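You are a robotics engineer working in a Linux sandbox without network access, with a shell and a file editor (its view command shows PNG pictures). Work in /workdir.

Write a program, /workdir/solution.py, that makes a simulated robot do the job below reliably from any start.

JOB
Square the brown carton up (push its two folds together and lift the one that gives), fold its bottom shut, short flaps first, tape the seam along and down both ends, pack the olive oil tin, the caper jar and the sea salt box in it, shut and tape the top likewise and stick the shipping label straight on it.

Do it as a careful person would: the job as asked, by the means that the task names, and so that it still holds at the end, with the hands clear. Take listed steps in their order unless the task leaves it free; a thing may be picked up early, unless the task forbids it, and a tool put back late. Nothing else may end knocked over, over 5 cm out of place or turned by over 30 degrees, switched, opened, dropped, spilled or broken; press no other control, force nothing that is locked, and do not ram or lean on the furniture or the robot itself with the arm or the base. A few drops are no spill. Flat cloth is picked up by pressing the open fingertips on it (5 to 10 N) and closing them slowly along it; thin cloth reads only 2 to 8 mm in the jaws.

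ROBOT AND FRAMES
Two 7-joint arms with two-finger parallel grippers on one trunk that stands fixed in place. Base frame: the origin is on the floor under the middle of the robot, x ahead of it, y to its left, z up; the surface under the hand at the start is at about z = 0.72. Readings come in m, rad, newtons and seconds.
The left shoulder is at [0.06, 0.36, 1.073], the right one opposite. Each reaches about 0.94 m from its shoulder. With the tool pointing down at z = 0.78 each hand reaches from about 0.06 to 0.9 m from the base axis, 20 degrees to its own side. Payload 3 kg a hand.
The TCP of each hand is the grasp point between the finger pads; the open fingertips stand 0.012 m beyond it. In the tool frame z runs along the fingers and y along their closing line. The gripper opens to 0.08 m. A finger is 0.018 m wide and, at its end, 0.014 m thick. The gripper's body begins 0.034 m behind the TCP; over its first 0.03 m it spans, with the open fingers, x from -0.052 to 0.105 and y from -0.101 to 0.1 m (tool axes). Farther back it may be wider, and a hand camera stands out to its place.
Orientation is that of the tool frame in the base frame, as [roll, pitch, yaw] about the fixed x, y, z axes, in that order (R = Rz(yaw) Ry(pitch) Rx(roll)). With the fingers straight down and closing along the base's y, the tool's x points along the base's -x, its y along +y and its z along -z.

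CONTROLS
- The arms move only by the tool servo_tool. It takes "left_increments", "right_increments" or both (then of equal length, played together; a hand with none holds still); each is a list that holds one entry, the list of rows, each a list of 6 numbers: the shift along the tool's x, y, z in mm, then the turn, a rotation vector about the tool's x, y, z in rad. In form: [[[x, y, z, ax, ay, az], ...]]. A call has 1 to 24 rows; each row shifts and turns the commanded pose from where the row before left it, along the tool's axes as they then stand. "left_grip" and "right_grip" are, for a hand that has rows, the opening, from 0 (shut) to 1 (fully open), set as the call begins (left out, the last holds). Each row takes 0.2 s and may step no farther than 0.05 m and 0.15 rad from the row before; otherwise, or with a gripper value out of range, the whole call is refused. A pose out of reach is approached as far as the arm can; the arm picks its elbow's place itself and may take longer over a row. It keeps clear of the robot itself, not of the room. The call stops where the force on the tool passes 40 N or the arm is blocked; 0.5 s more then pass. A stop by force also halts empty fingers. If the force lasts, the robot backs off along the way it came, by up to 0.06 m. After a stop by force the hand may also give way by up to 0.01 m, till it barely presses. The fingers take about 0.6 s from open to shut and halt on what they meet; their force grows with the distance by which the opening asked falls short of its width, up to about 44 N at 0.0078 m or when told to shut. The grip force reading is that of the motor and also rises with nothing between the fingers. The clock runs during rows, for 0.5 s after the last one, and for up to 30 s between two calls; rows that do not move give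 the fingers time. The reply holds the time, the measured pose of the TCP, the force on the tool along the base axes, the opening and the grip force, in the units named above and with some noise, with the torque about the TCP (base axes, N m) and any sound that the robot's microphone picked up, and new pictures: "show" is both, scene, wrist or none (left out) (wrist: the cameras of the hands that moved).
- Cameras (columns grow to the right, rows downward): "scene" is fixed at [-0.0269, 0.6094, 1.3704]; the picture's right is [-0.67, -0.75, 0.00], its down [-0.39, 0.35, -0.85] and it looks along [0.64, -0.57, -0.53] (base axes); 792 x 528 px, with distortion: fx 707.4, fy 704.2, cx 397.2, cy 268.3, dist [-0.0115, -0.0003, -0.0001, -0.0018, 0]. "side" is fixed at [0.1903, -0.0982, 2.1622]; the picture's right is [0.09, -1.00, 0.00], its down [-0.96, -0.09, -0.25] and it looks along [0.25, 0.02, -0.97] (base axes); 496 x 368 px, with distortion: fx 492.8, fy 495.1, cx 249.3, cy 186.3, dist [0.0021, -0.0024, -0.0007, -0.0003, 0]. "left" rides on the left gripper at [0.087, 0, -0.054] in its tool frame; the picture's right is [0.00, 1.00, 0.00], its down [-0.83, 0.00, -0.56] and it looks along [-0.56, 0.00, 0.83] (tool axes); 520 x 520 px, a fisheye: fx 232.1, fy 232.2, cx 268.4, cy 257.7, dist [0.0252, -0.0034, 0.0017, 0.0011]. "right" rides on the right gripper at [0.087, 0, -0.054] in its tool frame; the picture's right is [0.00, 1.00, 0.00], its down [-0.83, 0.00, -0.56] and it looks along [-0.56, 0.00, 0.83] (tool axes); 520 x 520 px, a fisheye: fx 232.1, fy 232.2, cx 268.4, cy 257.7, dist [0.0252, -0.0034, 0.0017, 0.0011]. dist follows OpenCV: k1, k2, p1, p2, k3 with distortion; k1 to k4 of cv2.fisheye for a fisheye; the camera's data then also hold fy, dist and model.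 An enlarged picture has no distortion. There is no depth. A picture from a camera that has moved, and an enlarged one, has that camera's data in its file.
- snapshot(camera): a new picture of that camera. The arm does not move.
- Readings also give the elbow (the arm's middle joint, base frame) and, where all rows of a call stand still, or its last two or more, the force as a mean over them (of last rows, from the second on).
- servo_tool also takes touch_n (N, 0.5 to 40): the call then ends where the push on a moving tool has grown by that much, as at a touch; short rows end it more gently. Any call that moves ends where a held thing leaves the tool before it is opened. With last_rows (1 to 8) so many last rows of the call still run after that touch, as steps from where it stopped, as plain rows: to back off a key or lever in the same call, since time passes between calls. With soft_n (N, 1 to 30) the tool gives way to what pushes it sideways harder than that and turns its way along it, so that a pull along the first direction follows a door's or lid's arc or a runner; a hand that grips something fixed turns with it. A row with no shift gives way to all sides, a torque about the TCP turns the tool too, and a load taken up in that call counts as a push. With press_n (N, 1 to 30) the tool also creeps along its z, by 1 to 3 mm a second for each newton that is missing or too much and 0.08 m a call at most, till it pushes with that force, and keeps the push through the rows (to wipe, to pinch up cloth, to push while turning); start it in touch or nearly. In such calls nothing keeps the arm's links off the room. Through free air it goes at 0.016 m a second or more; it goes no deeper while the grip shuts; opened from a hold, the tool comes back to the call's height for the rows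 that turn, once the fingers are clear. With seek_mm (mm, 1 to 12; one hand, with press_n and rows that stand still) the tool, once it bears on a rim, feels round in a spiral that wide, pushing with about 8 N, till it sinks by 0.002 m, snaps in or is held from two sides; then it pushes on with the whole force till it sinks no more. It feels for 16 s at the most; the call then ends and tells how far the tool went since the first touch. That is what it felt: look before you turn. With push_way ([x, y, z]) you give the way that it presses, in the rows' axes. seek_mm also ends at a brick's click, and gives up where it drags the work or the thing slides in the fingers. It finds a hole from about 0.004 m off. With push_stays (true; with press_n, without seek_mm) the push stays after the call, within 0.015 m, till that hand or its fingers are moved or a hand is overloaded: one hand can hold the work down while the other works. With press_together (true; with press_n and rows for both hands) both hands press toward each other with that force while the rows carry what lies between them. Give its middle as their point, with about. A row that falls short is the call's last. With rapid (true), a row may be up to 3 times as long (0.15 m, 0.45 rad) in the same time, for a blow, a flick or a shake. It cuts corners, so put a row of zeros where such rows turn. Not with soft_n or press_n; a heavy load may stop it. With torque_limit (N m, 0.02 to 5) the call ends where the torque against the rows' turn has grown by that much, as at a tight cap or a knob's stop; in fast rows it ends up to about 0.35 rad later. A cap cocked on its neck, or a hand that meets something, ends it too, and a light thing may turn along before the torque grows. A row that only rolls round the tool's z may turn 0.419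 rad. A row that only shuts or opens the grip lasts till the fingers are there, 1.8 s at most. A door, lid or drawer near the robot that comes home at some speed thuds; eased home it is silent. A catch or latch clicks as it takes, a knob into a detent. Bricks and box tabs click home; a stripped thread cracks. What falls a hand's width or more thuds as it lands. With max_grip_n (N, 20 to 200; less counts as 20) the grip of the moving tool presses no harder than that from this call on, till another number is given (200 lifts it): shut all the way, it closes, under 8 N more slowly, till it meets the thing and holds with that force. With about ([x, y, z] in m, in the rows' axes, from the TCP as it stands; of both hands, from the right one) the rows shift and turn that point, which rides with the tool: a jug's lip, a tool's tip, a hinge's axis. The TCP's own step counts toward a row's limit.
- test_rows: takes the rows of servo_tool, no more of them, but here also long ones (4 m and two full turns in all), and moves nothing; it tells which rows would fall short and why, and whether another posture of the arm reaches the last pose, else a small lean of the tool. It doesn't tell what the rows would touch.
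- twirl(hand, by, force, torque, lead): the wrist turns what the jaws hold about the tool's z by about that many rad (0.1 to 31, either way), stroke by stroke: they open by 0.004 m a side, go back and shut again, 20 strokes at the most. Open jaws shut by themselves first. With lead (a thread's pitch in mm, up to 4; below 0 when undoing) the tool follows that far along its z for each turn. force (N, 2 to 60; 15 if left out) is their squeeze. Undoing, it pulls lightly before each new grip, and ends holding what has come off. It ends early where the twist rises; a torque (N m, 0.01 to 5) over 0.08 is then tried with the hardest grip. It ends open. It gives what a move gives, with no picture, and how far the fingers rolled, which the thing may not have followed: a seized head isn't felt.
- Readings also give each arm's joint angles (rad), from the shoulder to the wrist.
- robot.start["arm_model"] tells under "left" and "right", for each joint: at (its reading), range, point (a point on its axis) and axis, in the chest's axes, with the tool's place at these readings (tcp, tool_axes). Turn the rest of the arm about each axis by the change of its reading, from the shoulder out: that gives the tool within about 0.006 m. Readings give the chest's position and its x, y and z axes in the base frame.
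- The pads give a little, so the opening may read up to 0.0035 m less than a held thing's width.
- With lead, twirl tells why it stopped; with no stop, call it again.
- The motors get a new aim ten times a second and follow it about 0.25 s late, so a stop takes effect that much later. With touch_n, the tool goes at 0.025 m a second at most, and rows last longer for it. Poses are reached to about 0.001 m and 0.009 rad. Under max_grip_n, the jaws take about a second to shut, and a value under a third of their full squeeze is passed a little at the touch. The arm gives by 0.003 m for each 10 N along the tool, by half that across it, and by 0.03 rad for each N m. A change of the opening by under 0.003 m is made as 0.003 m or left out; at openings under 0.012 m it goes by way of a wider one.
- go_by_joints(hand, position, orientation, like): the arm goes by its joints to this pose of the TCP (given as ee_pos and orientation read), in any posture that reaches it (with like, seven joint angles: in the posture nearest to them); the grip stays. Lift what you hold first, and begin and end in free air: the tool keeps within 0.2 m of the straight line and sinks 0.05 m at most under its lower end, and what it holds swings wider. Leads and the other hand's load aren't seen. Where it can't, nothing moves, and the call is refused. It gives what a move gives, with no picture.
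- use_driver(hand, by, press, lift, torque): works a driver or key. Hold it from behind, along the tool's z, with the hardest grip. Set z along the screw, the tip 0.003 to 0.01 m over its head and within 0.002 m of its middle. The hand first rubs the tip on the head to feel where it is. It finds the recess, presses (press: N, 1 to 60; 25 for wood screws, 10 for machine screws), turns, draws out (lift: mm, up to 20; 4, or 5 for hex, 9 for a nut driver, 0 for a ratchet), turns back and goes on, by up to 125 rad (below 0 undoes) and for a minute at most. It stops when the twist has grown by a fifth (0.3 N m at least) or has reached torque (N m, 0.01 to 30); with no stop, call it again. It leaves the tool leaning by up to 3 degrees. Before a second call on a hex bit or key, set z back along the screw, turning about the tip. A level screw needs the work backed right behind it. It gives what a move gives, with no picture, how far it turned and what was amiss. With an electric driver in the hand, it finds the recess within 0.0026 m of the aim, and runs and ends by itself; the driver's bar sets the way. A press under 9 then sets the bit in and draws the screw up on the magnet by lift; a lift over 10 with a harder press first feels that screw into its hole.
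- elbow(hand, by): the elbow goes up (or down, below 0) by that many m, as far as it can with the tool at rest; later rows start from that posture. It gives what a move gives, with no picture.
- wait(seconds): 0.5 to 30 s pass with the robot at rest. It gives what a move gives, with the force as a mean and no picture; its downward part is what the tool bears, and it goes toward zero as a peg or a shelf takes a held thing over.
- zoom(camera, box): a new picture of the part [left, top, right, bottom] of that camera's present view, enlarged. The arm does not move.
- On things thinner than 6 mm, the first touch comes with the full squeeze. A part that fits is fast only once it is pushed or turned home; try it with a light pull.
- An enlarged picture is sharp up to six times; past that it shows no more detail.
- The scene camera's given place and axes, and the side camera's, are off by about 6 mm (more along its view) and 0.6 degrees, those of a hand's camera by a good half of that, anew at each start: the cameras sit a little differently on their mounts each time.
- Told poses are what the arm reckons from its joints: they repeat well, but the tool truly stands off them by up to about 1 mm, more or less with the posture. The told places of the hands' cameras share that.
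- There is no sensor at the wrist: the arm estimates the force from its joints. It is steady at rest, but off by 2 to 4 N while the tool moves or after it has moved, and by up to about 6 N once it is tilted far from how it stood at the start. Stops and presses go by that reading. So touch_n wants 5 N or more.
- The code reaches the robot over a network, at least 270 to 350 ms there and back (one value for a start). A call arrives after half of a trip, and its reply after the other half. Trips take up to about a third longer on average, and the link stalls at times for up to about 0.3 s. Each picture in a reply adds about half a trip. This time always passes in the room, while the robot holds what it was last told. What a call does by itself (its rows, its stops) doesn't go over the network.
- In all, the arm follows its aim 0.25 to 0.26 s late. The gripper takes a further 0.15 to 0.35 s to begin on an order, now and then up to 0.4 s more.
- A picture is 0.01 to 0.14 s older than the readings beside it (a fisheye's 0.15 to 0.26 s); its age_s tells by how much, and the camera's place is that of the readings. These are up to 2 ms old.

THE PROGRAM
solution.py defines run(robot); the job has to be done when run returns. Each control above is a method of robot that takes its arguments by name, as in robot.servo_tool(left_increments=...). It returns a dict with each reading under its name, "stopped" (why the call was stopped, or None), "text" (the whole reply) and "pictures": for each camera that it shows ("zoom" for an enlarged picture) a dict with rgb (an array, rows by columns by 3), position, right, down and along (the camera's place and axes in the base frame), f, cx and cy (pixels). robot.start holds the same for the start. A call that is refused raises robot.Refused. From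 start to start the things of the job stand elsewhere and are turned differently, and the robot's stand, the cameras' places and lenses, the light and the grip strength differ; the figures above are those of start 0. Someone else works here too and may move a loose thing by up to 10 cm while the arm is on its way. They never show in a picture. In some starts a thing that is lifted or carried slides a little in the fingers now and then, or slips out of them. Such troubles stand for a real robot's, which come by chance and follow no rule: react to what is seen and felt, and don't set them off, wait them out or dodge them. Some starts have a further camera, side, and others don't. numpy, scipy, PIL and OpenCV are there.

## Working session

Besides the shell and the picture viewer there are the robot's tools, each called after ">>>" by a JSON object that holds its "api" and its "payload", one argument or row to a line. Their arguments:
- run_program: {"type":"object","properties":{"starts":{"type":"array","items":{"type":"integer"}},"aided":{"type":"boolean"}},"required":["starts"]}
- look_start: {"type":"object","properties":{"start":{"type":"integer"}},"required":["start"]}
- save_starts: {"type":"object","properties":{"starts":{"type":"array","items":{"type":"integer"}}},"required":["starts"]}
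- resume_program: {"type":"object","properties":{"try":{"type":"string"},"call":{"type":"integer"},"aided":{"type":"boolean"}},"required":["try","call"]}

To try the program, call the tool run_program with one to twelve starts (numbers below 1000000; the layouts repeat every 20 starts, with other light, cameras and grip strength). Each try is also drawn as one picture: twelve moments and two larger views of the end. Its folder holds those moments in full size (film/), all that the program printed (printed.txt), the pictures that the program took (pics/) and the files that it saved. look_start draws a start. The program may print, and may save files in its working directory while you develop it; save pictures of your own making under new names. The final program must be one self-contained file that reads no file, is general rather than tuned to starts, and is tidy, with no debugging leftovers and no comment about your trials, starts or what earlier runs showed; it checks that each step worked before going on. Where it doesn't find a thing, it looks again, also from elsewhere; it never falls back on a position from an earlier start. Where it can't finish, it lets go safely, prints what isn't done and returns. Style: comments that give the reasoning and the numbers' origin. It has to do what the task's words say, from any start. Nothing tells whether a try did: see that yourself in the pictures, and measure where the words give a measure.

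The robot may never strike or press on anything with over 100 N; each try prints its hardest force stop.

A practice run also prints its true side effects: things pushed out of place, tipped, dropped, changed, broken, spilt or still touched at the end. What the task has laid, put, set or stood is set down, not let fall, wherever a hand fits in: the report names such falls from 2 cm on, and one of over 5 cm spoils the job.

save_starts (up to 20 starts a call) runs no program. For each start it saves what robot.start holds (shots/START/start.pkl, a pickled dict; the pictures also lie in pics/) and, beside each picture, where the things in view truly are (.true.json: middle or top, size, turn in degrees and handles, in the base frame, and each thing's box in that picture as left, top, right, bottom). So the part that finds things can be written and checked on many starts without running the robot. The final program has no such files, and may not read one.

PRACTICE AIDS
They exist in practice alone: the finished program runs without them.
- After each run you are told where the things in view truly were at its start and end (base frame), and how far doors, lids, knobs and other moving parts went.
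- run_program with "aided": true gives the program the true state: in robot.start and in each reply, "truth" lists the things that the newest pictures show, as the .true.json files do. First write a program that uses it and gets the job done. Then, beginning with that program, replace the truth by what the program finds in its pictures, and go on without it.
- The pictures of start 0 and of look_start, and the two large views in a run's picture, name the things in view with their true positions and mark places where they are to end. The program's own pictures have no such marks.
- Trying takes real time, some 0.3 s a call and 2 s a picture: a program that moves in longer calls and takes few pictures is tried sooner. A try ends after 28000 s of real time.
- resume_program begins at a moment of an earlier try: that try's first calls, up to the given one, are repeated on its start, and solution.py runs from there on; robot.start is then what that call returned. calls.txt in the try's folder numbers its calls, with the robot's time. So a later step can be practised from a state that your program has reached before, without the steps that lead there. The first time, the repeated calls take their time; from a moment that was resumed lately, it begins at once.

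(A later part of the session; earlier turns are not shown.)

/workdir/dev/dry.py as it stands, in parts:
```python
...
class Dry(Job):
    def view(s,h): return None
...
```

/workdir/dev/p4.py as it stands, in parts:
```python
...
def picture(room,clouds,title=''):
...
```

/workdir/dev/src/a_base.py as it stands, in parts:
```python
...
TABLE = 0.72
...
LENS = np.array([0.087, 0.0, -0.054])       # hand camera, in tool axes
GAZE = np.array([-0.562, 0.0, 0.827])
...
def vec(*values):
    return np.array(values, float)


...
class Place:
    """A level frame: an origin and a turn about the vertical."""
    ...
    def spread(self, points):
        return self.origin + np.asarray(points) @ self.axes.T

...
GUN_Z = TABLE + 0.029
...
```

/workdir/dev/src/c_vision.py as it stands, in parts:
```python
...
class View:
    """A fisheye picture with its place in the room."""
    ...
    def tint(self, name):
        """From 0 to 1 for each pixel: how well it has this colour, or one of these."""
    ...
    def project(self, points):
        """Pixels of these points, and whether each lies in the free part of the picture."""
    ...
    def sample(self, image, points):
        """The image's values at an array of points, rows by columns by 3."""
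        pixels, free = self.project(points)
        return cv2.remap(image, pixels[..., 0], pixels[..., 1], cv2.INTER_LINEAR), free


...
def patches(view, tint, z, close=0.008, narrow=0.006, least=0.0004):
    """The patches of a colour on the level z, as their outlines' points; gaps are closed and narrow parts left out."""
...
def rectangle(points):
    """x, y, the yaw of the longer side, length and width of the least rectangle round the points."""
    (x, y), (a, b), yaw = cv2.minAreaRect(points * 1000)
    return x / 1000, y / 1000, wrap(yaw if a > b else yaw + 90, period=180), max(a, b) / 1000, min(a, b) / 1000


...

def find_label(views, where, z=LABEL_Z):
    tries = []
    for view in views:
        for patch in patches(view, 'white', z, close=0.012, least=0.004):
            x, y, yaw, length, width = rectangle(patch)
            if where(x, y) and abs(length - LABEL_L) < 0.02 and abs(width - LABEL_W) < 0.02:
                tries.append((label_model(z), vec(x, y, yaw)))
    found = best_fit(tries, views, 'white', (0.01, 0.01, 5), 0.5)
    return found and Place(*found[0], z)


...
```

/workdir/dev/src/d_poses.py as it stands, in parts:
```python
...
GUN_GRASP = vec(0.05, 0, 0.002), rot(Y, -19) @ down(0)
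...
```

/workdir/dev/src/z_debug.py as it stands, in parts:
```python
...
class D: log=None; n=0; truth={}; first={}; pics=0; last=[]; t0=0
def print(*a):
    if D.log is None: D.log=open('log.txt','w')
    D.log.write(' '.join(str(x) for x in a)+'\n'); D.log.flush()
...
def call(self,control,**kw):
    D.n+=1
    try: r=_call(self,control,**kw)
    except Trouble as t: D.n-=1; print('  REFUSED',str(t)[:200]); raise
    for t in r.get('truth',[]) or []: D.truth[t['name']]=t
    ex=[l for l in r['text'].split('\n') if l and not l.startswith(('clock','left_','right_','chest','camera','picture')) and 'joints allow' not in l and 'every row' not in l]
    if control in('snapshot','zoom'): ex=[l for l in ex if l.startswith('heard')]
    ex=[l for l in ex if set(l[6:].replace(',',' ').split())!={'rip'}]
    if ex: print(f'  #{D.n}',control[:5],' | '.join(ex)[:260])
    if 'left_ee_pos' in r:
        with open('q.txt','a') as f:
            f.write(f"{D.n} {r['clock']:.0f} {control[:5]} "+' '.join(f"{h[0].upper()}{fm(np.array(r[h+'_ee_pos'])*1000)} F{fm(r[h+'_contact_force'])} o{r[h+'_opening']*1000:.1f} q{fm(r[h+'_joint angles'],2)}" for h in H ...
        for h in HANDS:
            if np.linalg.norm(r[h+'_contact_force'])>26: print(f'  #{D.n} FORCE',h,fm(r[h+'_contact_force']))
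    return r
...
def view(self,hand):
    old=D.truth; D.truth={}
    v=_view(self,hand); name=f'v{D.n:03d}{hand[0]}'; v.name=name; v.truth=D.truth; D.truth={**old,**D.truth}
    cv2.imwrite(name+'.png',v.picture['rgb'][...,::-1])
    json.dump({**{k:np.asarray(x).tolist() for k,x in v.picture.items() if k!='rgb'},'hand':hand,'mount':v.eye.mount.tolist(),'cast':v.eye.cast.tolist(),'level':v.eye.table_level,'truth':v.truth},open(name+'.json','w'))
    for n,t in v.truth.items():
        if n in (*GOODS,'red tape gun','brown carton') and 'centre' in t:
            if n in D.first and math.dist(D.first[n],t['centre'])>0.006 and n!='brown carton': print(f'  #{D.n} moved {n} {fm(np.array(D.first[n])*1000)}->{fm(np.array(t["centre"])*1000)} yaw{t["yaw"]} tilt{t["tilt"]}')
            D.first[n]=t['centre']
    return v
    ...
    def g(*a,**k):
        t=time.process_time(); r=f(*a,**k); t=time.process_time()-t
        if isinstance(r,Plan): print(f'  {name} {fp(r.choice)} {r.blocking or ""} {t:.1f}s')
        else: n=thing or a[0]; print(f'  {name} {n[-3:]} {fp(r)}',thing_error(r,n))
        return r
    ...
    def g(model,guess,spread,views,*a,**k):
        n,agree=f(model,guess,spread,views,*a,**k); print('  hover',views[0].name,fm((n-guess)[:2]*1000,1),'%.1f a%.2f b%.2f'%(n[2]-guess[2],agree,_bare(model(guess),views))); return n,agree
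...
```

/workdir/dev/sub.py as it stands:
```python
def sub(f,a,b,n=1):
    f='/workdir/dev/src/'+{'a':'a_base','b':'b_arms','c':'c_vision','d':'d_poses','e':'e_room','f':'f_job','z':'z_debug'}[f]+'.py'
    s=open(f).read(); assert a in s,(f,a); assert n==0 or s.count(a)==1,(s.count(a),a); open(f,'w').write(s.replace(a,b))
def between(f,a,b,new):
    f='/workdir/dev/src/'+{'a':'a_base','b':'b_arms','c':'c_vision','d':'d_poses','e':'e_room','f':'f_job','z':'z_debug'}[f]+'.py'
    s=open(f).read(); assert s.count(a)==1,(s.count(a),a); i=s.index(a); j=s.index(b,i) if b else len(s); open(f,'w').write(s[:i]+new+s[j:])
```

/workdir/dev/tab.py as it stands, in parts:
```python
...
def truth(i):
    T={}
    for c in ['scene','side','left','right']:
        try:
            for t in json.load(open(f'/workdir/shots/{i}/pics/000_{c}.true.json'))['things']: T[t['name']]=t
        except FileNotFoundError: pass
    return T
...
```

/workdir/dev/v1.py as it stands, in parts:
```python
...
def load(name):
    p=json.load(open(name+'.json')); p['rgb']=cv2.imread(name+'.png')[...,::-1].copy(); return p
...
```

View /tmp/a.jpg

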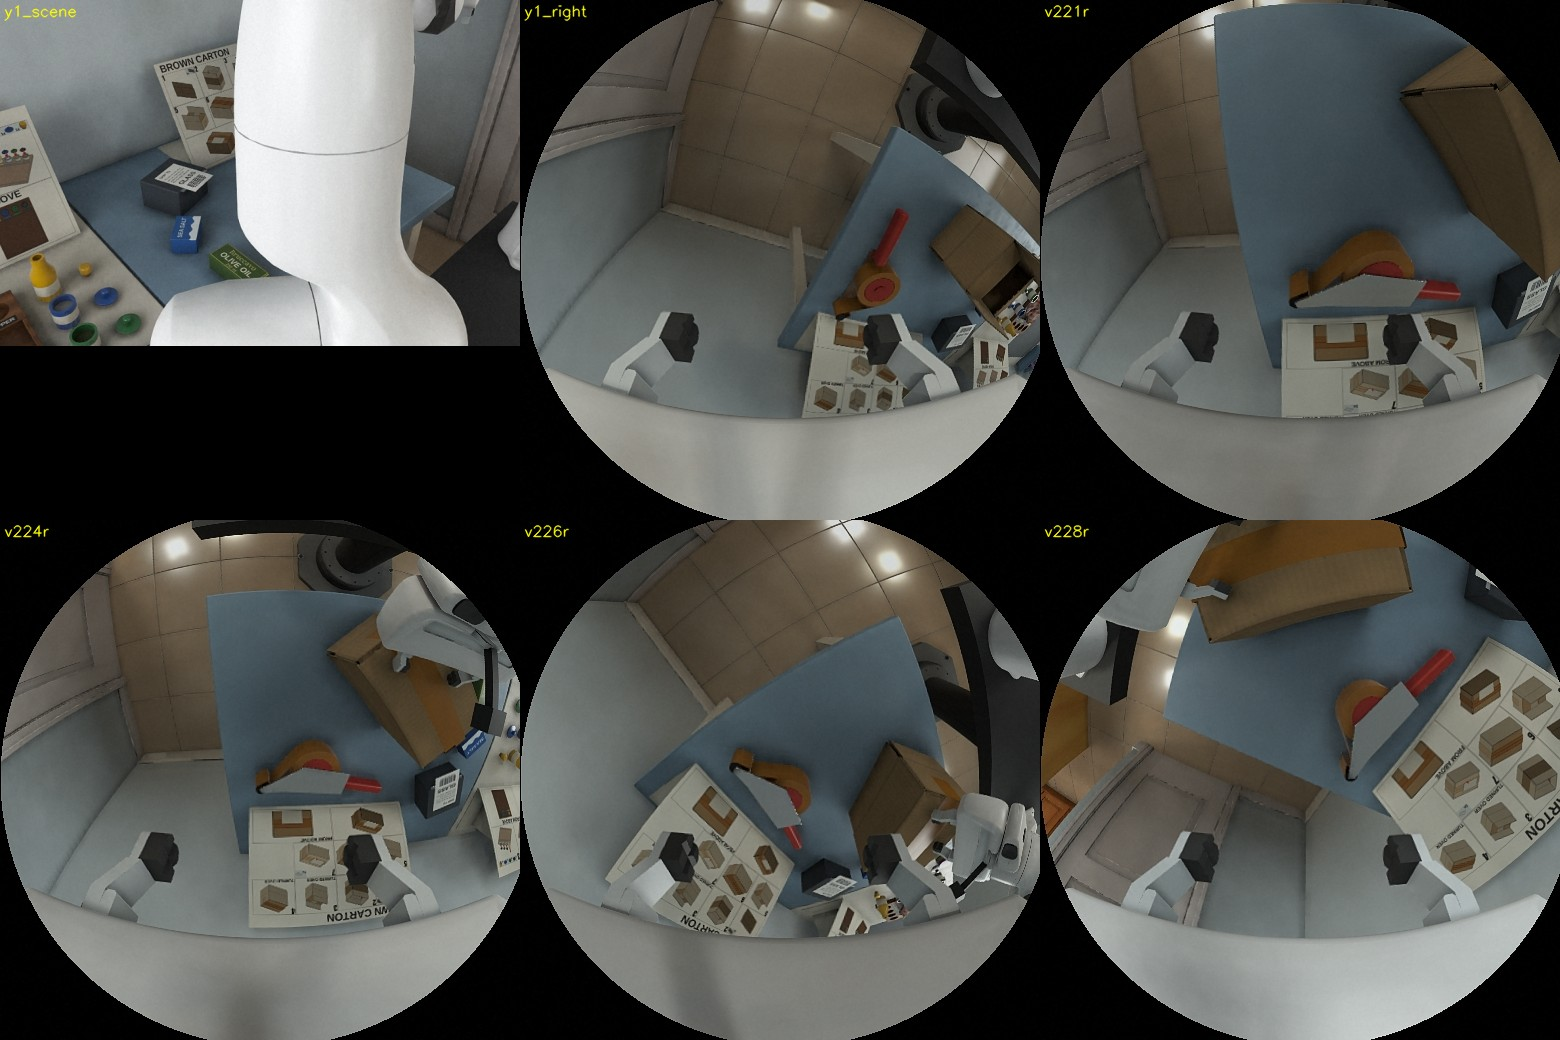

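```bash
cd /workdir/dev; sed -i "s/if l and not l.startswith(('clock',/if l and not l.startswith(('stops so far','clock',/" src/z_debug.py; sed -n '/^\[1\]/,/^\[2\]/p' ../runs/079_start110/log.txt | grep -v "stops so far: 1, the hardest at 49 N$" | cut -c1-150 | grep -v " a0\.[0-4]" | head -32; ./Q 79 110 54 58 R; python -c "
import pickle;r=pickle.load(open('rooms.pkl','rb'));print(r[10]); print([tuple(round(x,2) for x in a['gun']) for a in (r[i] for i in range(20))])" | sed 's/np.float64//g'; ./M @79_110 3 520 y1_scene y1_right y1_left
```

```text
[1] squaring the carton #8 t12
  plan_squaring (414,22,-6.8) ['olive oil tin', 'sea salt box'] 5.8s
  find_good tin (318,200,-56.2) e(0.7,-3.3,1.8)
  plan_pick (180, -15, 0)  0.0s
  plan_parking (659,196,-102.2)  11.3s
  refit v018l (320,199,-57.8) e(2.5,-2.0,0.2) a0.63 d2.4
  refit v020l (319,200,-57.6) e(1.6,-2.0,0.4) a0.63 d1.0
  #33 moved olive oil tin (323,198,740)->(658,192,740) yaw-102.0 tilt0
  find_good box (532,127,-40.2) e(0.3,0.3,-0.2)
  plan_pick (180, 0, 0)  0.0s
  plan_parking (764,121,-108.2)  10.2s
  refit v037l (532,127,-40.4) e(-0.1,0.1,-0.4) a0.98 d0.6
  refit v039l (532,127,-40.5) e(-0.1,0.0,-0.5) a0.75 d0.3
  plan_sliding (0, 0, 0, 0)  0.0s
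  #52 moved sea salt box (532,127,740)->(765,123,740) yaw72.0 tilt0
  hover v052l (-0.1,1.0) -0.1 a0.72 b0.00
  hover v055l (-0.3,0.9) -0.2 a0.66 b0.01
  #58 servo stops so far: 1, the hardest at 49 N | stopped in row 3 (right hand): the force on the tool passed its limit at 49 N (the readings are fro
squaring the carton: stopped in row 3 (right hand): the force on the tool passed its limit at 49 N (the readings are from after the stop); the command
  TROUBLE1 #58 square:1837 slide_flat:1828 both:420 move:405 
  #69 see (374,-19,-7.4) d(5,3) (2) a0.95 e(-0.6,-1.3,-0.4)max2.0 
  #69 see (375,-19,-8.1) d(-24,4) (2) a0.79 e(-0.8,-0.5,0.4)max1.4 
  #69 see (374,-19,-7.4) d(5,-12) (2) a0.94 e(-0.5,-1.3,-0.3)max2.0 
  #69 see (375,-19,-7.2) d(50,-12) (2) a0.94 e(-0.2,-1.3,-0.0)max1.9 
  #69 see (374,-19,-7.4) d(5,3) (2) a0.95 e(-0.6,-1.3,-0.2)max1.9 
  #69 see (374,-19,-7.4) d(5,3) (2) a0.95 e(-0.6,-1.3,-0.2)max2.0 
  #69 see (374,-19,-7.4) d(5,3) (2) a0.95 e(-0.6,-1.3,-0.1)max1.9 
  #69 see (374,-19,-7.4) d(5,3) (2) a0.95 e(-0.5,-1.3,-0.1)max1.9 
  #73 see (375,-19,-7.4) d(1,1) (2) a0.89 e(-0.1,-0.4,-0.1)max0.9 
  plan_squaring (420,26,-7.4)  5.9s
  plan_sliding (0, 0, 0, 0)  0.0s
  hover v075l (-0.1,0.7) 0.1 a0.71 b0.00
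54 141 servo (348,-208,762) F(2,1,-1) o80.0 q(0.30,0.29,0.01,2.85,-0.72,0.01,-0.43)
57 144 servo (348,-208,744) F(0,-0,11) o79.8 q(0.41,0.37,-0.11,2.81,-0.75,-0.06,-0.39)
58 146 servo (354,-201,744) F(1,1,1) o80.0 q(0.39,0.37,-0.07,2.79,-0.74,-0.04,-0.39)
{'edges': (0.24400000000000013, 0.29400000000000104, -0.48599999999999965), 'gun': array([ 0.35903747, -0.40458844, 13.82905311]), 'label': array([ 0.60491678, -0.01667288,  4.6315429 ]), 'leaflet': (0.7220000000000005, -0.03799999999999926, -0.46799999999999964), 'goods': {'olive oil tin': array([  0.31986992,   0.19730905, -50.60916483]), 'caper jar': array([  0.51381285,   0.24912264, -90.        ]), 'sea salt box': array([  0.53007257,   0.12585475, -40.35646225])}, 'flat': array([ 0.36819792, -0.02352703, -7.04790429])}
[((0.47), (-0.39), (10.65)), ((0.45), (-0.5), (10.28)), ((0.55), (-0.41), (10.98)), ((0.52), (-0.54), (11.78)), ((0.51), (-0.39), (6.7)), ((0.47), (-0.51), (9.9)), ((0.46), (-0.39), (9.53)), ((0.41), (-0.55), (9.66)), ((0.4), (-0.47), (30.66)), ((0.42), (-0.61), (10.1)), ((0.36), (-0.4), (13.83)), ((0.47), (-0.54), (7.95)), ((0.44), (-0.44), (13.72)), ((0.51), (-0.45), (11.67)), ((0.4), (-0.49), (11.0)), ((0.54), (-0.45), (8.44)), ((0.48), (-0.6), (8.95)), ((0.4), (-0.54), (10.07)), ((0.4), (-0.5), (10.48)), ((0.51), (-0.49), (7.88))]
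```

View /tmp/a.jpg

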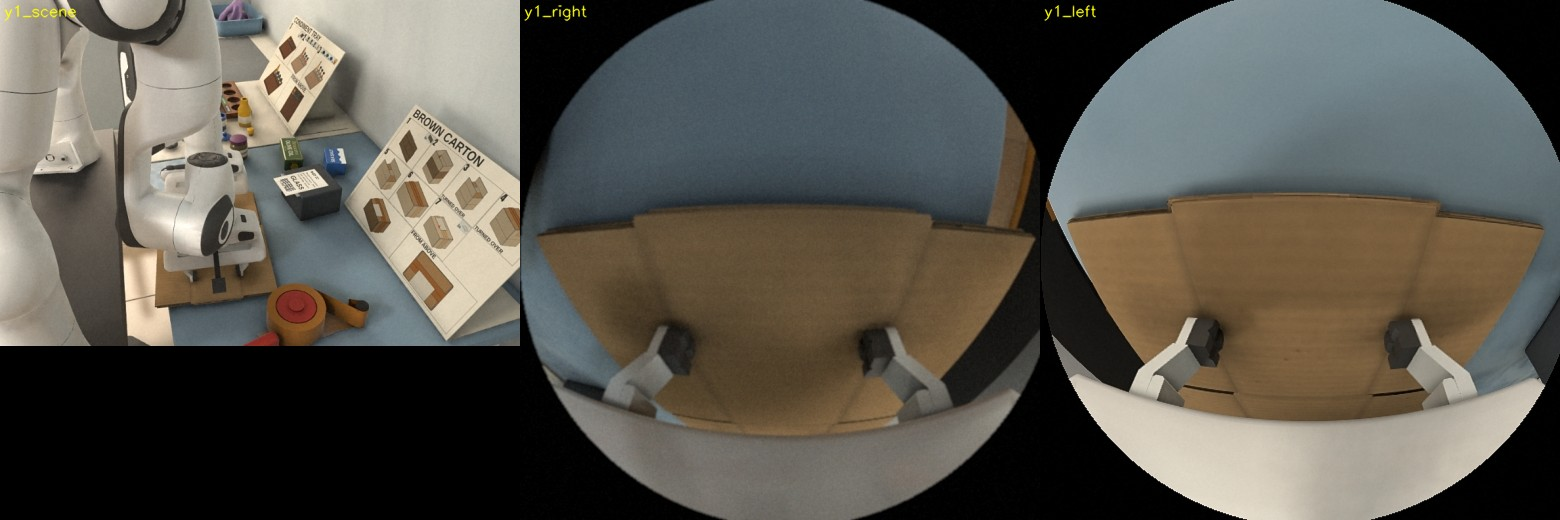

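```bash
cd /workdir/dev; sed -n '/^\[14\]/,/^\[15\]/p' ../runs/079_start100/log.txt | grep -v " a0\.[0-6]" | cut -c1-150 | head -24; ./Q 79 100 390 395 R | cut -c1-60; echo; ./Q 79 100 432 446 R | cut -c1-60;  ls ../runs/079_start100 | grep ^y | tr '\n' ' '; ./M @79_100 3 520 'y2_*'
```

```text
[14] shutting and taping the top #350 t814
  hover v354l (-0.9,0.3) -0.1 a0.84 b0.01
  #373 moved olive oil tin (467,-121,746)->(461,-128,746) yaw-136.0 tilt3
  #373 moved caper jar (402,-187,760)->(397,-196,760) yaw166.0 tilt0
  #373 moved sea salt box (455,-133,786)->(449,-141,786) yaw45.0 tilt3
  #373 see (446,-147,45.1) d(-4,-10) (-1,90,90,90,90) a0.76 e(-0.0,-0.9,0.3)max1.2 dyaw0.1 kbf=90 ktf=90 fbf=90 ftf=90 lbf=90 ltf=90 lw=89 rbf=90 rtf=
  find_gun gun (473,-385,11.9) e(0.5,0.4,-0.1)
  refit v382r (473,-385,12.0) e(0.5,0.2,-0.0) a0.74 d0.9
  gun lifted handle (-18.2,-0.6,-11.7) centre (79.2,16.6,-34.1) ff35 o21.7
  gun after handle (-15.6,2.5,-23.1) centre (85.4,17.0,-25.7) ff34 o21.7
shutting and taping the top: the tape did not come off the roll
  TROUBLE2 #395 shut_and_tape:2210 roll_tape:2411 roll_tape:2173 
  #403 servo stopped in row 9 (right hand): the force on the tool changed by as much as was asked; the commanded pose now lies on the row's line, as f
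  #413 see (446,-146,45.0) d(-0,1) (-1,18,30,17,33) a0.73 e(-1.1,0.2,0.3)max1.6 dyaw0.0 kbf=90 ktf=32 fbf=90 ftf=30 lbf=90 ltf=86 lw=89 rtf=86
  #413 see (446,-146,45.0) d(15,1) (-0,17,30,14,33) a0.73 e(-1.1,0.2,0.3)max1.7 dyaw0.0 kbf=90 ktf=32 fbf=90 ftf=30 lbf=90 ltf=86 lw=89 rtf=86
  #413 see (446,-146,45.0) d(-0,1) (-1,83,30,83,33) a0.92 e(-1.1,0.3,0.3)max1.6 dyaw0.0 kbf=90 ktf=32 fbf=90 ftf=30 lbf=90 ltf=86 lw=89 rtf=86
  #413 see (446,-146,45.1) d(-0,1) (-1,83,30,82,33) a0.93 e(-1.1,0.3,0.3)max1.6 dyaw0.1 kbf=90 ktf=32 fbf=90 ftf=30 lbf=90 ltf=86 lw=89 rtf=86
  #413 see (446,-146,45.1) d(-0,1) (-1,84,30,82,34) a0.91 e(-1.1,0.3,0.3)max1.6 dyaw0.1 kbf=90 ktf=32 fbf=90 ftf=30 lbf=90 ltf=86 lw=89 rtf=86
  #413 see (446,-146,45.1) d(-0,1) (-1,84,30,82,34) a0.92 e(-1.1,0.2,0.3)max1.6 dyaw0.1 kbf=90 ktf=32 fbf=90 ftf=30 lbf=90 ltf=86 lw=89 rtf=86
  #417 see (446,-146,45.0) d(0,-0) (-1,85,31,86,34) a0.92 e(-0.9,0.2,0.3)max1.4 dyaw-0.0 kbf=90 ktf=32 fbf=90 ftf=30 ltf=86 lw=89 rtf=86
  hover v421l (-1.9,0.9) -0.1 a0.82 b0.00
  #438 see (448,-147,45.3) d(1,-1) (-0,90,90,90,90) a0.81 e(-0.8,-0.3,0.3)max1.2 dyaw0.3 kbf=90 ktf=90 fbf=90 ftf=90 lbf=90 ltf=90 lw=89 rtf=90
  find_gun gun (472,-385,11.9) e(0.6,0.0,-0.1)
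  refit v447r (473,-385,11.8) e(0.8,0.4,-0.2) a0.81 d1.3
390 914 servo (600,6,1001) F(-2,2,-2) o21.7 q(-0.33,1.15,1.0
391 916 servo (613,19,931) F(-3,-2,-1) o21.7 q(-0.18,1.31,1.
392 918 servo (600,4,931) F(1,3,-4) o21.9 q(-0.27,1.25,1.00,
393 924 servo (563,-32,1008) F(-2,-0,-3) o21.7 q(-0.55,1.05,
394 928 servo (516,-79,1008) F(-1,0,6) o21.7 q(-0.80,0.98,1.

432 1013 servo (505,-141,838) F(-3,2,9) o59.7 q(0.09,0.58,0.
433 1016 servo (504,-141,838) F(-3,2,11) o59.7 q(0.09,0.58,0
434 1019 servo (504,-141,838) F(-2,2,10) o59.7 q(0.09,0.58,0
435 1022 servo (552,-189,999) F(-2,1,3) o59.7 q(-0.01,0.39,0
436 1023 servo (552,-188,1099) F(-2,-0,0) o59.7 q(-0.03,0.28
437 1025 go_by (515,-245,1060) F(-2,-1,1) o59.7 q(0.41,-0.14
439 1026 servo (515,-245,1100) F(-2,0,1) o59.7 q(0.40,-0.18,
440 1030 go_by (560,-600,1101) F(0,3,1) o59.7 q(-0.13,0.00,-
441 1034 go_by (491,-368,961) F(-0,-0,-1) o59.7 q(-1.81,0.72
443 1037 servo (522,-375,951) F(-0,0,-1) o39.5 q(-1.86,0.75,
444 1039 servo (521,-375,860) F(0,0,-1) o39.5 q(-1.55,0.71,1
446 1041 servo (522,-375,805) F(1,1,2) o39.5 q(-1.39,0.81,1.
y1_left.png y1_right.png y1_scene.png y2_left.png y2_right.png y2_scene.png 
```

```bash
cd /workdir/dev; grep -l "TROUBLE.*roll_tape" ../runs/07*/log.txt; grep -h "gun lifted\|gun after" ../runs/07[6-9]*/log.txt | awk '{gsub(/[(),]/," "); print $2,$4,$5,$6,"|",$8,$9,$10}' | awk '{ if ($4<-3||$4>3||$8<-4||$8>3||$2>-12||$2<-19) print }'; cp ../runs/079_start114/y2_right.png ../runs/079_start100/yy114.png;  ./M @79_100 3 520 'y2_right' yy114 y2_scene
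```

```text
../runs/074_start15/log.txt
../runs/074_start2/log.txt
../runs/076_start11/log.txt
../runs/076_start15/log.txt
../runs/076_start16/log.txt
../runs/076_start17/log.txt
../runs/076_start18/log.txt
../runs/076_start4/log.txt
../runs/076_start8/log.txt
../runs/079_start100/log.txt
../runs/079_start109/log.txt
../runs/079_start114/log.txt
after -8.6 -0.3 0.4 | 92.4 17.3 -0.4
after -2.6 -0.0 -27.0 | 87.1 17.1 17.7
after -5.2 0.4 -19.7 | 88.6 17.7 16.8
after 0.2 -18.2 11.6 | 84.5 31.5 -12.9
after -1.2 -5.1 0.6 | 96.5 22.4 -2.1
after -10.4 0.2 -0.3 | 90.7 17.0 -2.4
after -2.8 0.5 -20.1 | 91.2 17.1 17.2
after -13.6 0.2 -10.5 | 84.5 16.6 6.9
after -10.3 -6.3 -3.5 | 87.5 20.8 0.4
lifted -18.2 -0.6 -11.7 | 79.2 16.6 -34.1
after -15.6 2.5 -23.1 | 85.4 17.0 -25.7
after -11.0 -0.5 0.3 | 90.0 17.2 0.6
lifted -19.4 0.9 -1.3 | 81.3 18.5 -1.1
```

View /tmp/a.jpg

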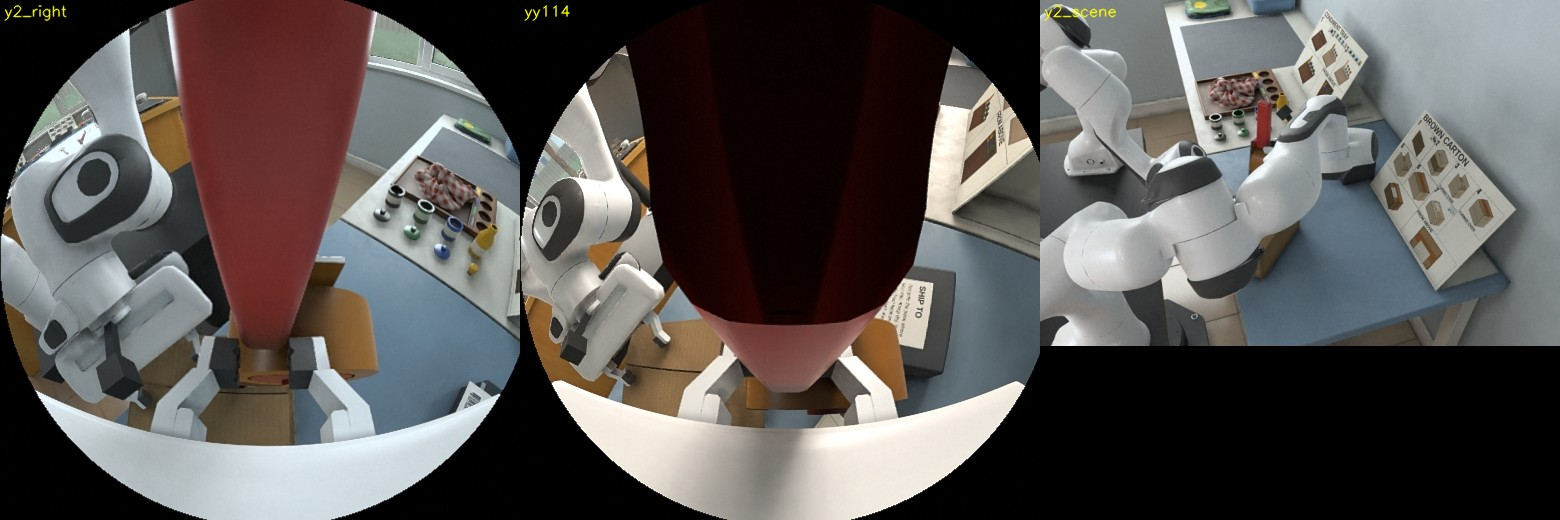

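```bash
cd /workdir/dev; cat > /tmp/e.py <<'E'
from sub import *
sub('c','''def find_label(views''','''def gun_sag(view, hand):
    """How far the held gun has slid toward the fingertips, by where its handle's top meets the roll."""
    axes = hand[1] @ GUN_GRASP[1].T
    depths = np.arange(-0.006, 0.03, 0.001)
    line = hand[0] + (vec(0.0635, 0, 0.014) - GUN_GRASP[0] - depths[:, None] * Z) @ axes.T
    red = view.sample(view.tint('red'), line[None])[0][0] > 0.5
    return float(depths[np.argmax([*red[:-1], True])])


def find_label(views''')
E
PYTHONPATH=. python /tmp/e.py; cat > v1.py <<'E'
from dry import *
import json
def load(f):
    j=json.load(open(f[:-4]+'.json')); pic={k:(np.array(v) if isinstance(v,list) else v) for k,v in j.items()}; pic['rgb']=cv2.imread(f)[...,::-1].copy()
    e=object.__new__(Eye); e.mount=np.array(j['mount']); e.cast=np.array(j['cast'],np.float32); e.table_level=j['level']; v=View(pic,e); v.truth=j['truth']; return v
if __name__=='__main__':
  for d in sorted(glob.glob('/workdir/runs/07[4-9]*')):
    for l in open(d+'/log.txt'):
        if 'TROUBLE' in l and 'roll_tape' in l:
            n=l.split()[0][7:]; v=load(sorted(glob.glob(d+'/v*r.png'))[-1]); pic=v.picture; pic['rgb']=cv2.imread(f'{d}/y{n}_right.png')[...,::-1].copy()
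            A=np.array([pic[k] for k in('right','down','along')]).T; T=np.array([[0,1,0],[-GAZE[2],0,GAZE[0]],GAZE]).T; R=A@T.T; p=pic['position']-R@LENS
            print(d[14:],n,'%.0f'%(gun_sag(View(pic,v.eye),(p,R))*1000),end=' | ')
E
python v1.py; echo; grep -B2 "TROUBLE.*roll_tape" ../runs/07[4-9]*/log.txt | grep "gun after" | cut -c9-90
```

```text
074_start15 1 28 | 074_start2 1 24 | 076_start11 2 28 | 076_start11 3 24 | 076_start15 1 19 | 076_start16 1 5 | 076_start16 2 29 | 076_start16 4 29 | 076_start17 1 18 | 076_start18 3 21 | 076_start18 4 24 | 076_start4 3 26 | 076_start4 4 12 | 076_start8 2 29 | 076_start8 4 12 | 079_start100 2 29 | 079_start109 2 29 | 079_start114 2 29 | 079_start114 3 26 | 079_start114 4 27 | 079_start114 5 27 | 
074_start15/log.txt-  gun after handle (-16.0,-0.6,0.9) centre (84.1,16.8,0.5) ff4
074_start2/log.txt-  gun after handle (-13.7,-0.6,1.2) centre (87.1,17.3,1.6) ff38
076_start11/log.txt-  gun after handle (-15.7,0.6,-1.3) centre (85.1,17.1,-0.4) ff
076_start11/log.txt-  gun after handle (-15.1,0.3,-0.0) centre (85.7,17.0,1.0) ff3
076_start15/log.txt-  gun after handle (-17.3,0.3,0.7) centre (83.6,17.6,0.5) ff45
076_start16/log.txt-  gun after handle (0.2,-18.2,11.6) centre (84.5,31.5,-12.9) f
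076_start16/log.txt-  gun after handle (-12.7,0.1,1.4) centre (87.8,18.4,1.3) ff41
076_start16/log.txt-  gun after handle (-12.5,0.1,1.5) centre (88.1,18.0,0.6) ff41
076_start17/log.txt-  gun after handle (-1.2,-5.1,0.6) centre (96.5,22.4,-2.1) ff2
076_start18/log.txt-  gun after handle (-13.9,0.1,-0.4) centre (86.3,19.1,-0.5) ff
076_start18/log.txt-  gun after handle (-13.7,0.1,-0.1) centre (86.2,18.2,-1.1) ff
076_start4/log.txt-  gun after handle (-13.6,6.2,1.9) centre (88.5,13.7,-0.6) ff22
076_start4/log.txt-  gun after handle (-15.5,3.8,1.3) centre (85.9,14.4,-1.2) ff21
076_start8/log.txt-  gun after handle (-14.9,0.2,0.3) centre (85.5,16.9,0.1) ff30 
076_start8/log.txt-  gun after handle (-10.3,-6.3,-3.5) centre (87.5,20.8,0.4) ff3
079_start100/log.txt-  gun after handle (-15.6,2.5,-23.1) centre (85.4,17.0,-25.7)
079_start114/log.txt-  gun after handle (-16.6,0.4,-0.5) centre (83.8,17.3,-0.6) f
079_start114/log.txt-  gun after handle (-16.3,0.6,0.6) centre (84.1,18.0,-0.2) ff
079_start114/log.txt-  gun after handle (-18.0,0.0,0.3) centre (82.6,16.9,0.4) ff3
079_start114/log.txt-  gun after handle (-16.5,-0.6,-0.6) centre (83.7,17.4,-0.0) 
```

```bash
cd /workdir/dev; cat > v2.py <<'E'
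from v1 import *
ims=[]
for d in sorted(glob.glob('/workdir/runs/07[4-9]*')):
    for l in open(d+'/log.txt'):
        if 'TROUBLE' in l and 'roll_tape' in l:
            n=l.split()[0][7:]; v=load(sorted(glob.glob(d+'/v*r.png'))[-1]); pic=v.picture; pic['rgb']=cv2.imread(f'{d}/y{n}_right.png')[...,::-1].copy()
            A=np.array([pic[k] for k in('right','down','along')]).T; T=np.array([[0,1,0],[-GAZE[2],0,GAZE[0]],GAZE]).T; R=A@T.T; p=pic['position']-R@LENS
            v=View(pic,v.eye); axes=R@GUN_GRASP[1].T; depths=np.arange(-0.006,0.021,0.003)
            line=p+(vec(0.0635,0,0.014)-GUN_GRASP[0]-depths[:,None]*Z)@axes.T
            print(d[14:],n,' '.join('%d/%.1f'%x for x in zip(v.sample(v.hue.astype('f'),line[None])[0][0],v.sample(v.saturation.astype('f'),line[None])[0][0])))
            im=pic['rgb'][...,::-1].copy()
            for u in v.project(line)[0][[2]]: cv2.circle(im,tuple(int(x) for x in u),2,(0,255,0),-1)
            ims.append(im[220:440,160:380])
cv2.imwrite('/tmp/a.jpg',np.vstack([np.hstack(ims[k:k+7]) for k in (0,7,14)]))
E
python v2.py
```

```text
074_start15 1 -45/0.4 -36/0.4 1/0.3 3/0.4 0/0.4 0/0.5 0/0.5 -1/0.5 1/0.5
074_start2 1 -49/0.4 -50/0.4 -11/0.3 -9/0.4 -8/0.5 -7/0.5 -7/0.5 -7/0.5 -5/0.6
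076_start11 2 -57/0.7 -58/0.7 -27/0.3 -14/0.4 -12/0.4 -10/0.5 -10/0.5 -8/0.5 -8/0.5
076_start11 3 -57/0.7 -54/0.6 -20/0.4 -14/0.4 -11/0.5 -10/0.5 -8/0.5 -9/0.5 -6/0.5
076_start15 1 -49/0.4 -48/0.5 7/0.2 0/0.3 1/0.4 3/0.5 1/0.6 0/0.5 0/0.6
076_start16 1 -58/0.4 -58/0.4 -47/0.3 -1/0.5 -4/0.7 -5/0.8 -5/0.9 -5/0.9 -6/0.9
076_start16 2 -59/0.8 -60/0.8 -46/0.5 -21/0.3 -16/0.4 -12/0.5 -8/0.5 -7/0.6 -8/0.6
076_start16 4 -59/0.8 -60/0.8 -53/0.7 -22/0.3 -17/0.4 -12/0.5 -10/0.6 -7/0.5 -8/0.5
076_start17 1 -63/0.8 -67/1.2 -50/0.7 -6/0.3 -3/0.4 -2/0.4 -1/0.5 -3/0.6 -4/0.6
076_start18 3 -43/0.3 -44/0.2 -2/0.2 -1/0.3 -4/0.4 -1/0.4 -2/0.4 -3/0.4 -3/0.4
076_start18 4 -41/0.3 -39/0.2 -4/0.2 0/0.3 0/0.3 0/0.4 -3/0.4 -2/0.4 -3/0.5
076_start4 3 -42/0.4 -36/0.4 -22/0.2 -12/0.4 -11/0.5 -8/0.5 -6/0.5 -7/0.5 -5/0.5
076_start4 4 -35/0.3 -38/0.4 -24/0.2 -11/0.4 -8/0.5 -9/0.6 -9/0.6 -9/0.6 -5/0.7
076_start8 2 -48/0.4 -40/0.4 4/0.2 1/0.4 0/0.4 0/0.5 0/0.5 0/0.5 0/0.6
076_start8 4 -52/0.5 -33/0.5 -18/0.3 -9/0.4 -8/0.4 -10/0.5 -5/0.6 -5/0.6 -3/0.7
079_start100 2 -58/0.4 -57/0.4 -57/0.4 -59/0.4 -58/0.4 -37/0.6 -42/0.6 -40/0.3 -37/0.2
079_start109 2 -98/0.0 -99/0.0 -102/0.0 -98/0.0 -73/0.1 170/0.1 156/0.1 133/0.1 103/0.0
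079_start114 2 -41/0.3 -37/0.2 -3/0.2 -3/0.3 -2/0.3 -1/0.4 -2/0.4 -2/0.5 -2/0.5
079_start114 3 -43/0.3 -34/0.3 -1/0.2 0/0.3 0/0.4 -1/0.4 -1/0.4 0/0.5 -1/0.5
079_start114 4 -43/0.3 -35/0.3 0/0.2 0/0.3 0/0.4 -1/0.4 -1/0.4 -1/0.5 -1/0.5
079_start114 5 -40/0.3 -30/0.2 0/0.2 -1/0.3 -1/0.4 -1/0.4 -1/0.4 -1/0.5 -2/0.5
```

View /tmp/a.jpg

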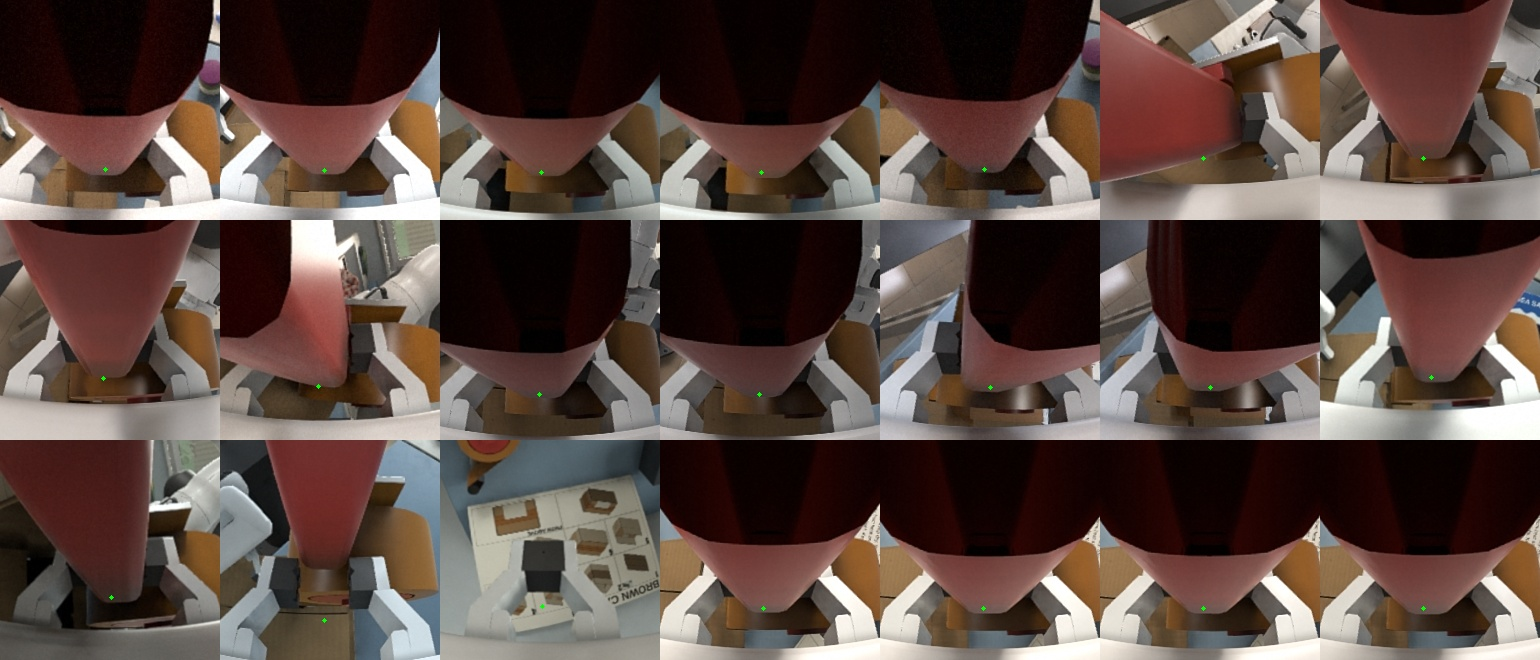

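```bash
cd /workdir/dev; cat > v3.py <<'E'
from v1 import *
ims=[]
for n in ('v221r','v224r','v226r','v228r'):
    v=load(f'/workdir/runs/079_start104/{n}.png'); t=v.truth.get('red tape gun'); print(n,t)
    h=t['handles'][0]; c=t['centre']; yaw=t['yaw']; g=Place(h[0],h[1],yaw,TABLE+0.045)
    xs,ys=np.arange(-.12,.28,.0005),np.arange(.12,-.12,-.0005); P=g.spread(np.stack([*np.meshgrid(xs,ys),np.zeros((len(ys),len(xs)))],-1))
    im=v.sample(v.picture['rgb'],P)[0][...,::-1].copy(); m=v.sample(v.tint('red'),P)[0]>0.5
    cv2.drawContours(im,cv2.findContours(m.astype('u1'),0,1)[0],-1,(0,255,0),1)
    for x in np.arange(-.1,.28,.05): cv2.drawMarker(im,(int((x+.12)/.0005),240),(255,255,0),0,8)
    ims.append(im); print([np.round(rectangle(p),3) for p in patches(v,'red',GUN_Z+0.015)])
cv2.imwrite('/tmp/a.jpg',np.vstack([np.hstack(ims[:2]),np.hstack(ims[2:])]))
E
python v3.py
```

```text
v221r NoneTraceback (most recent call last):
  File "/workdir/dev/v3.py", line 5, in <module>
    h=t['handles'][0]; c=t['centre']; yaw=t['yaw']; g=Place(h[0],h[1],yaw,TABLE+0.045)
      ~^^^^^^^^^^^
TypeError: 'NoneType' object is not subscriptable
```

View /tmp/a.jpg

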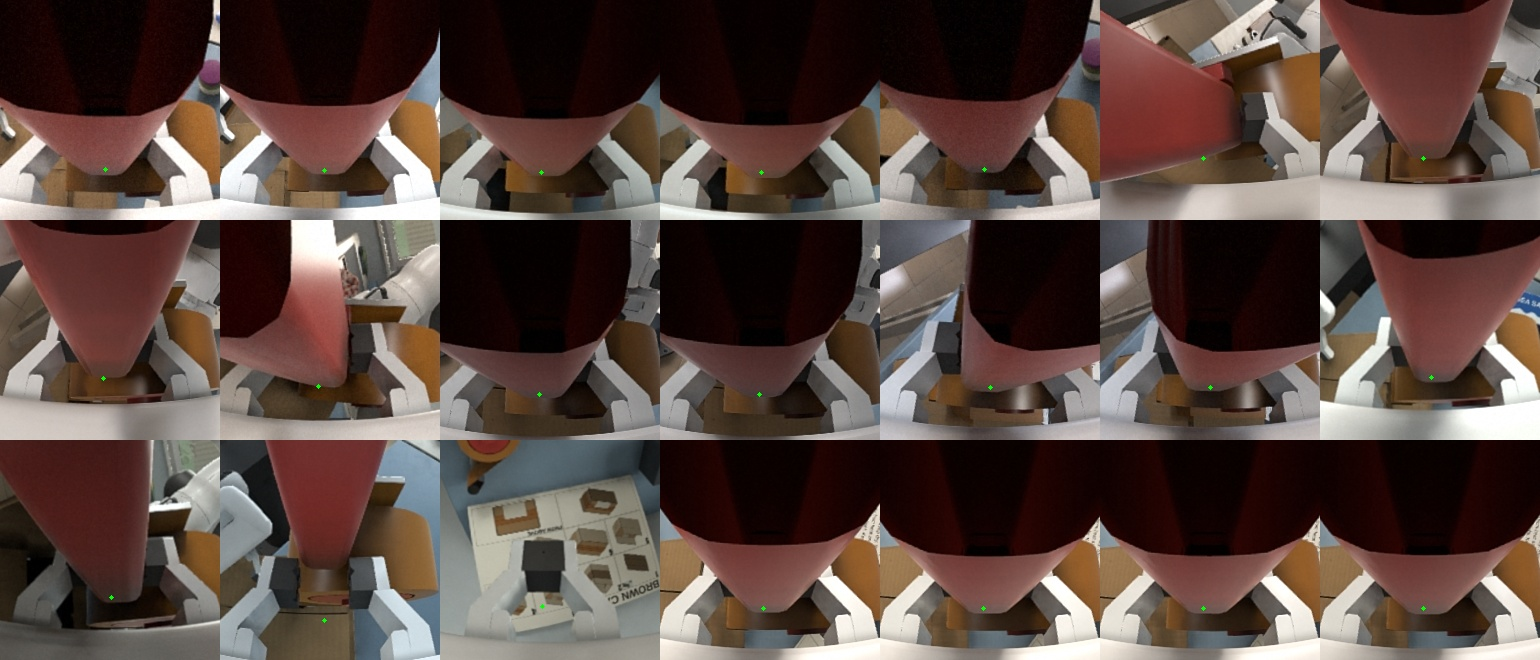

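```bash
cd /workdir/dev; cat > v3.py <<'E'
from v1 import *
ims=[]; t=None
for f in sorted(glob.glob('/workdir/runs/079_start104/v*.json')):
    x=json.load(open(f))['truth']; 
    if int(f[-9:-6])>160:
        t=x.get('red tape gun',t)
print(t, sorted(x))
for n in ('v221r','v224r','v226r','v228r'):
    v=load(f'/workdir/runs/079_start104/{n}.png')
    S=[rectangle(p) for p in patches(v,'red',GUN_Z+0.015)]; print(np.round([s for s in S if s[0]<.85 and s[1]<.1],3))
    g=Place(.76,-.2,-90,TABLE+0.045)
    xs,ys=np.arange(-.16,.24,.0005),np.arange(.12,-.12,-.0005); P=g.spread(np.stack([*np.meshgrid(xs,ys),np.zeros((len(ys),len(xs)))],-1))
    im=v.sample(v.picture['rgb'],P)[0][...,::-1].copy(); m=v.sample(v.tint('red'),P)[0]>0.5
    cv2.drawContours(im,cv2.findContours(m.astype('u1'),0,1)[0],-1,(0,255,0),1)
    for x in np.arange(-.15,.24,.05): cv2.drawMarker(im,(int((x+.16)/.0005),240),(255,255,0),0,8)
    ims.append(im)
cv2.imwrite('/tmp/a.jpg',np.vstack([np.hstack(ims[:2]),np.hstack(ims[2:])]))
E
python v3.py
```

```text
{'name': 'red tape gun', 'centre': [0.643, -0.25, 0.747], 'size': [0.307, 0.125, 0.058], 'yaw': -99.0, 'tilt': 176, 'foot_top_z': [0.707, 0.788], 'handles': [[0.675, -0.161, 0.741]]} ['brown carton', 'brown carton back bottom flap', 'brown carton back top flap', 'brown carton back wall', 'brown carton front bottom flap', 'brown carton front top flap', 'brown carton inside', 'brown carton left bottom flap', 'brown carton left wall', 'brown carton right bottom flap', 'brown carton right top flap', 'brown carton right wall', 'caper jar', 'olive oil tin', 'sea salt box', 'shipping label']
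[[ 0.694 -0.157 79.992  0.084  0.037]
 [ 0.644 -0.269 78.111  0.06   0.022]]
[[ 0.696 -0.154 79.38   0.091  0.034]
 [ 0.639 -0.269 78.69   0.054  0.02 ]]
[[ 0.703 -0.176 77.905  0.041  0.025]
 [ 0.638 -0.264 77.735  0.054  0.02 ]]
[[ 0.706 -0.155 78.232  0.103  0.031]
 [ 0.643 -0.273 78.69   0.058  0.021]]
```

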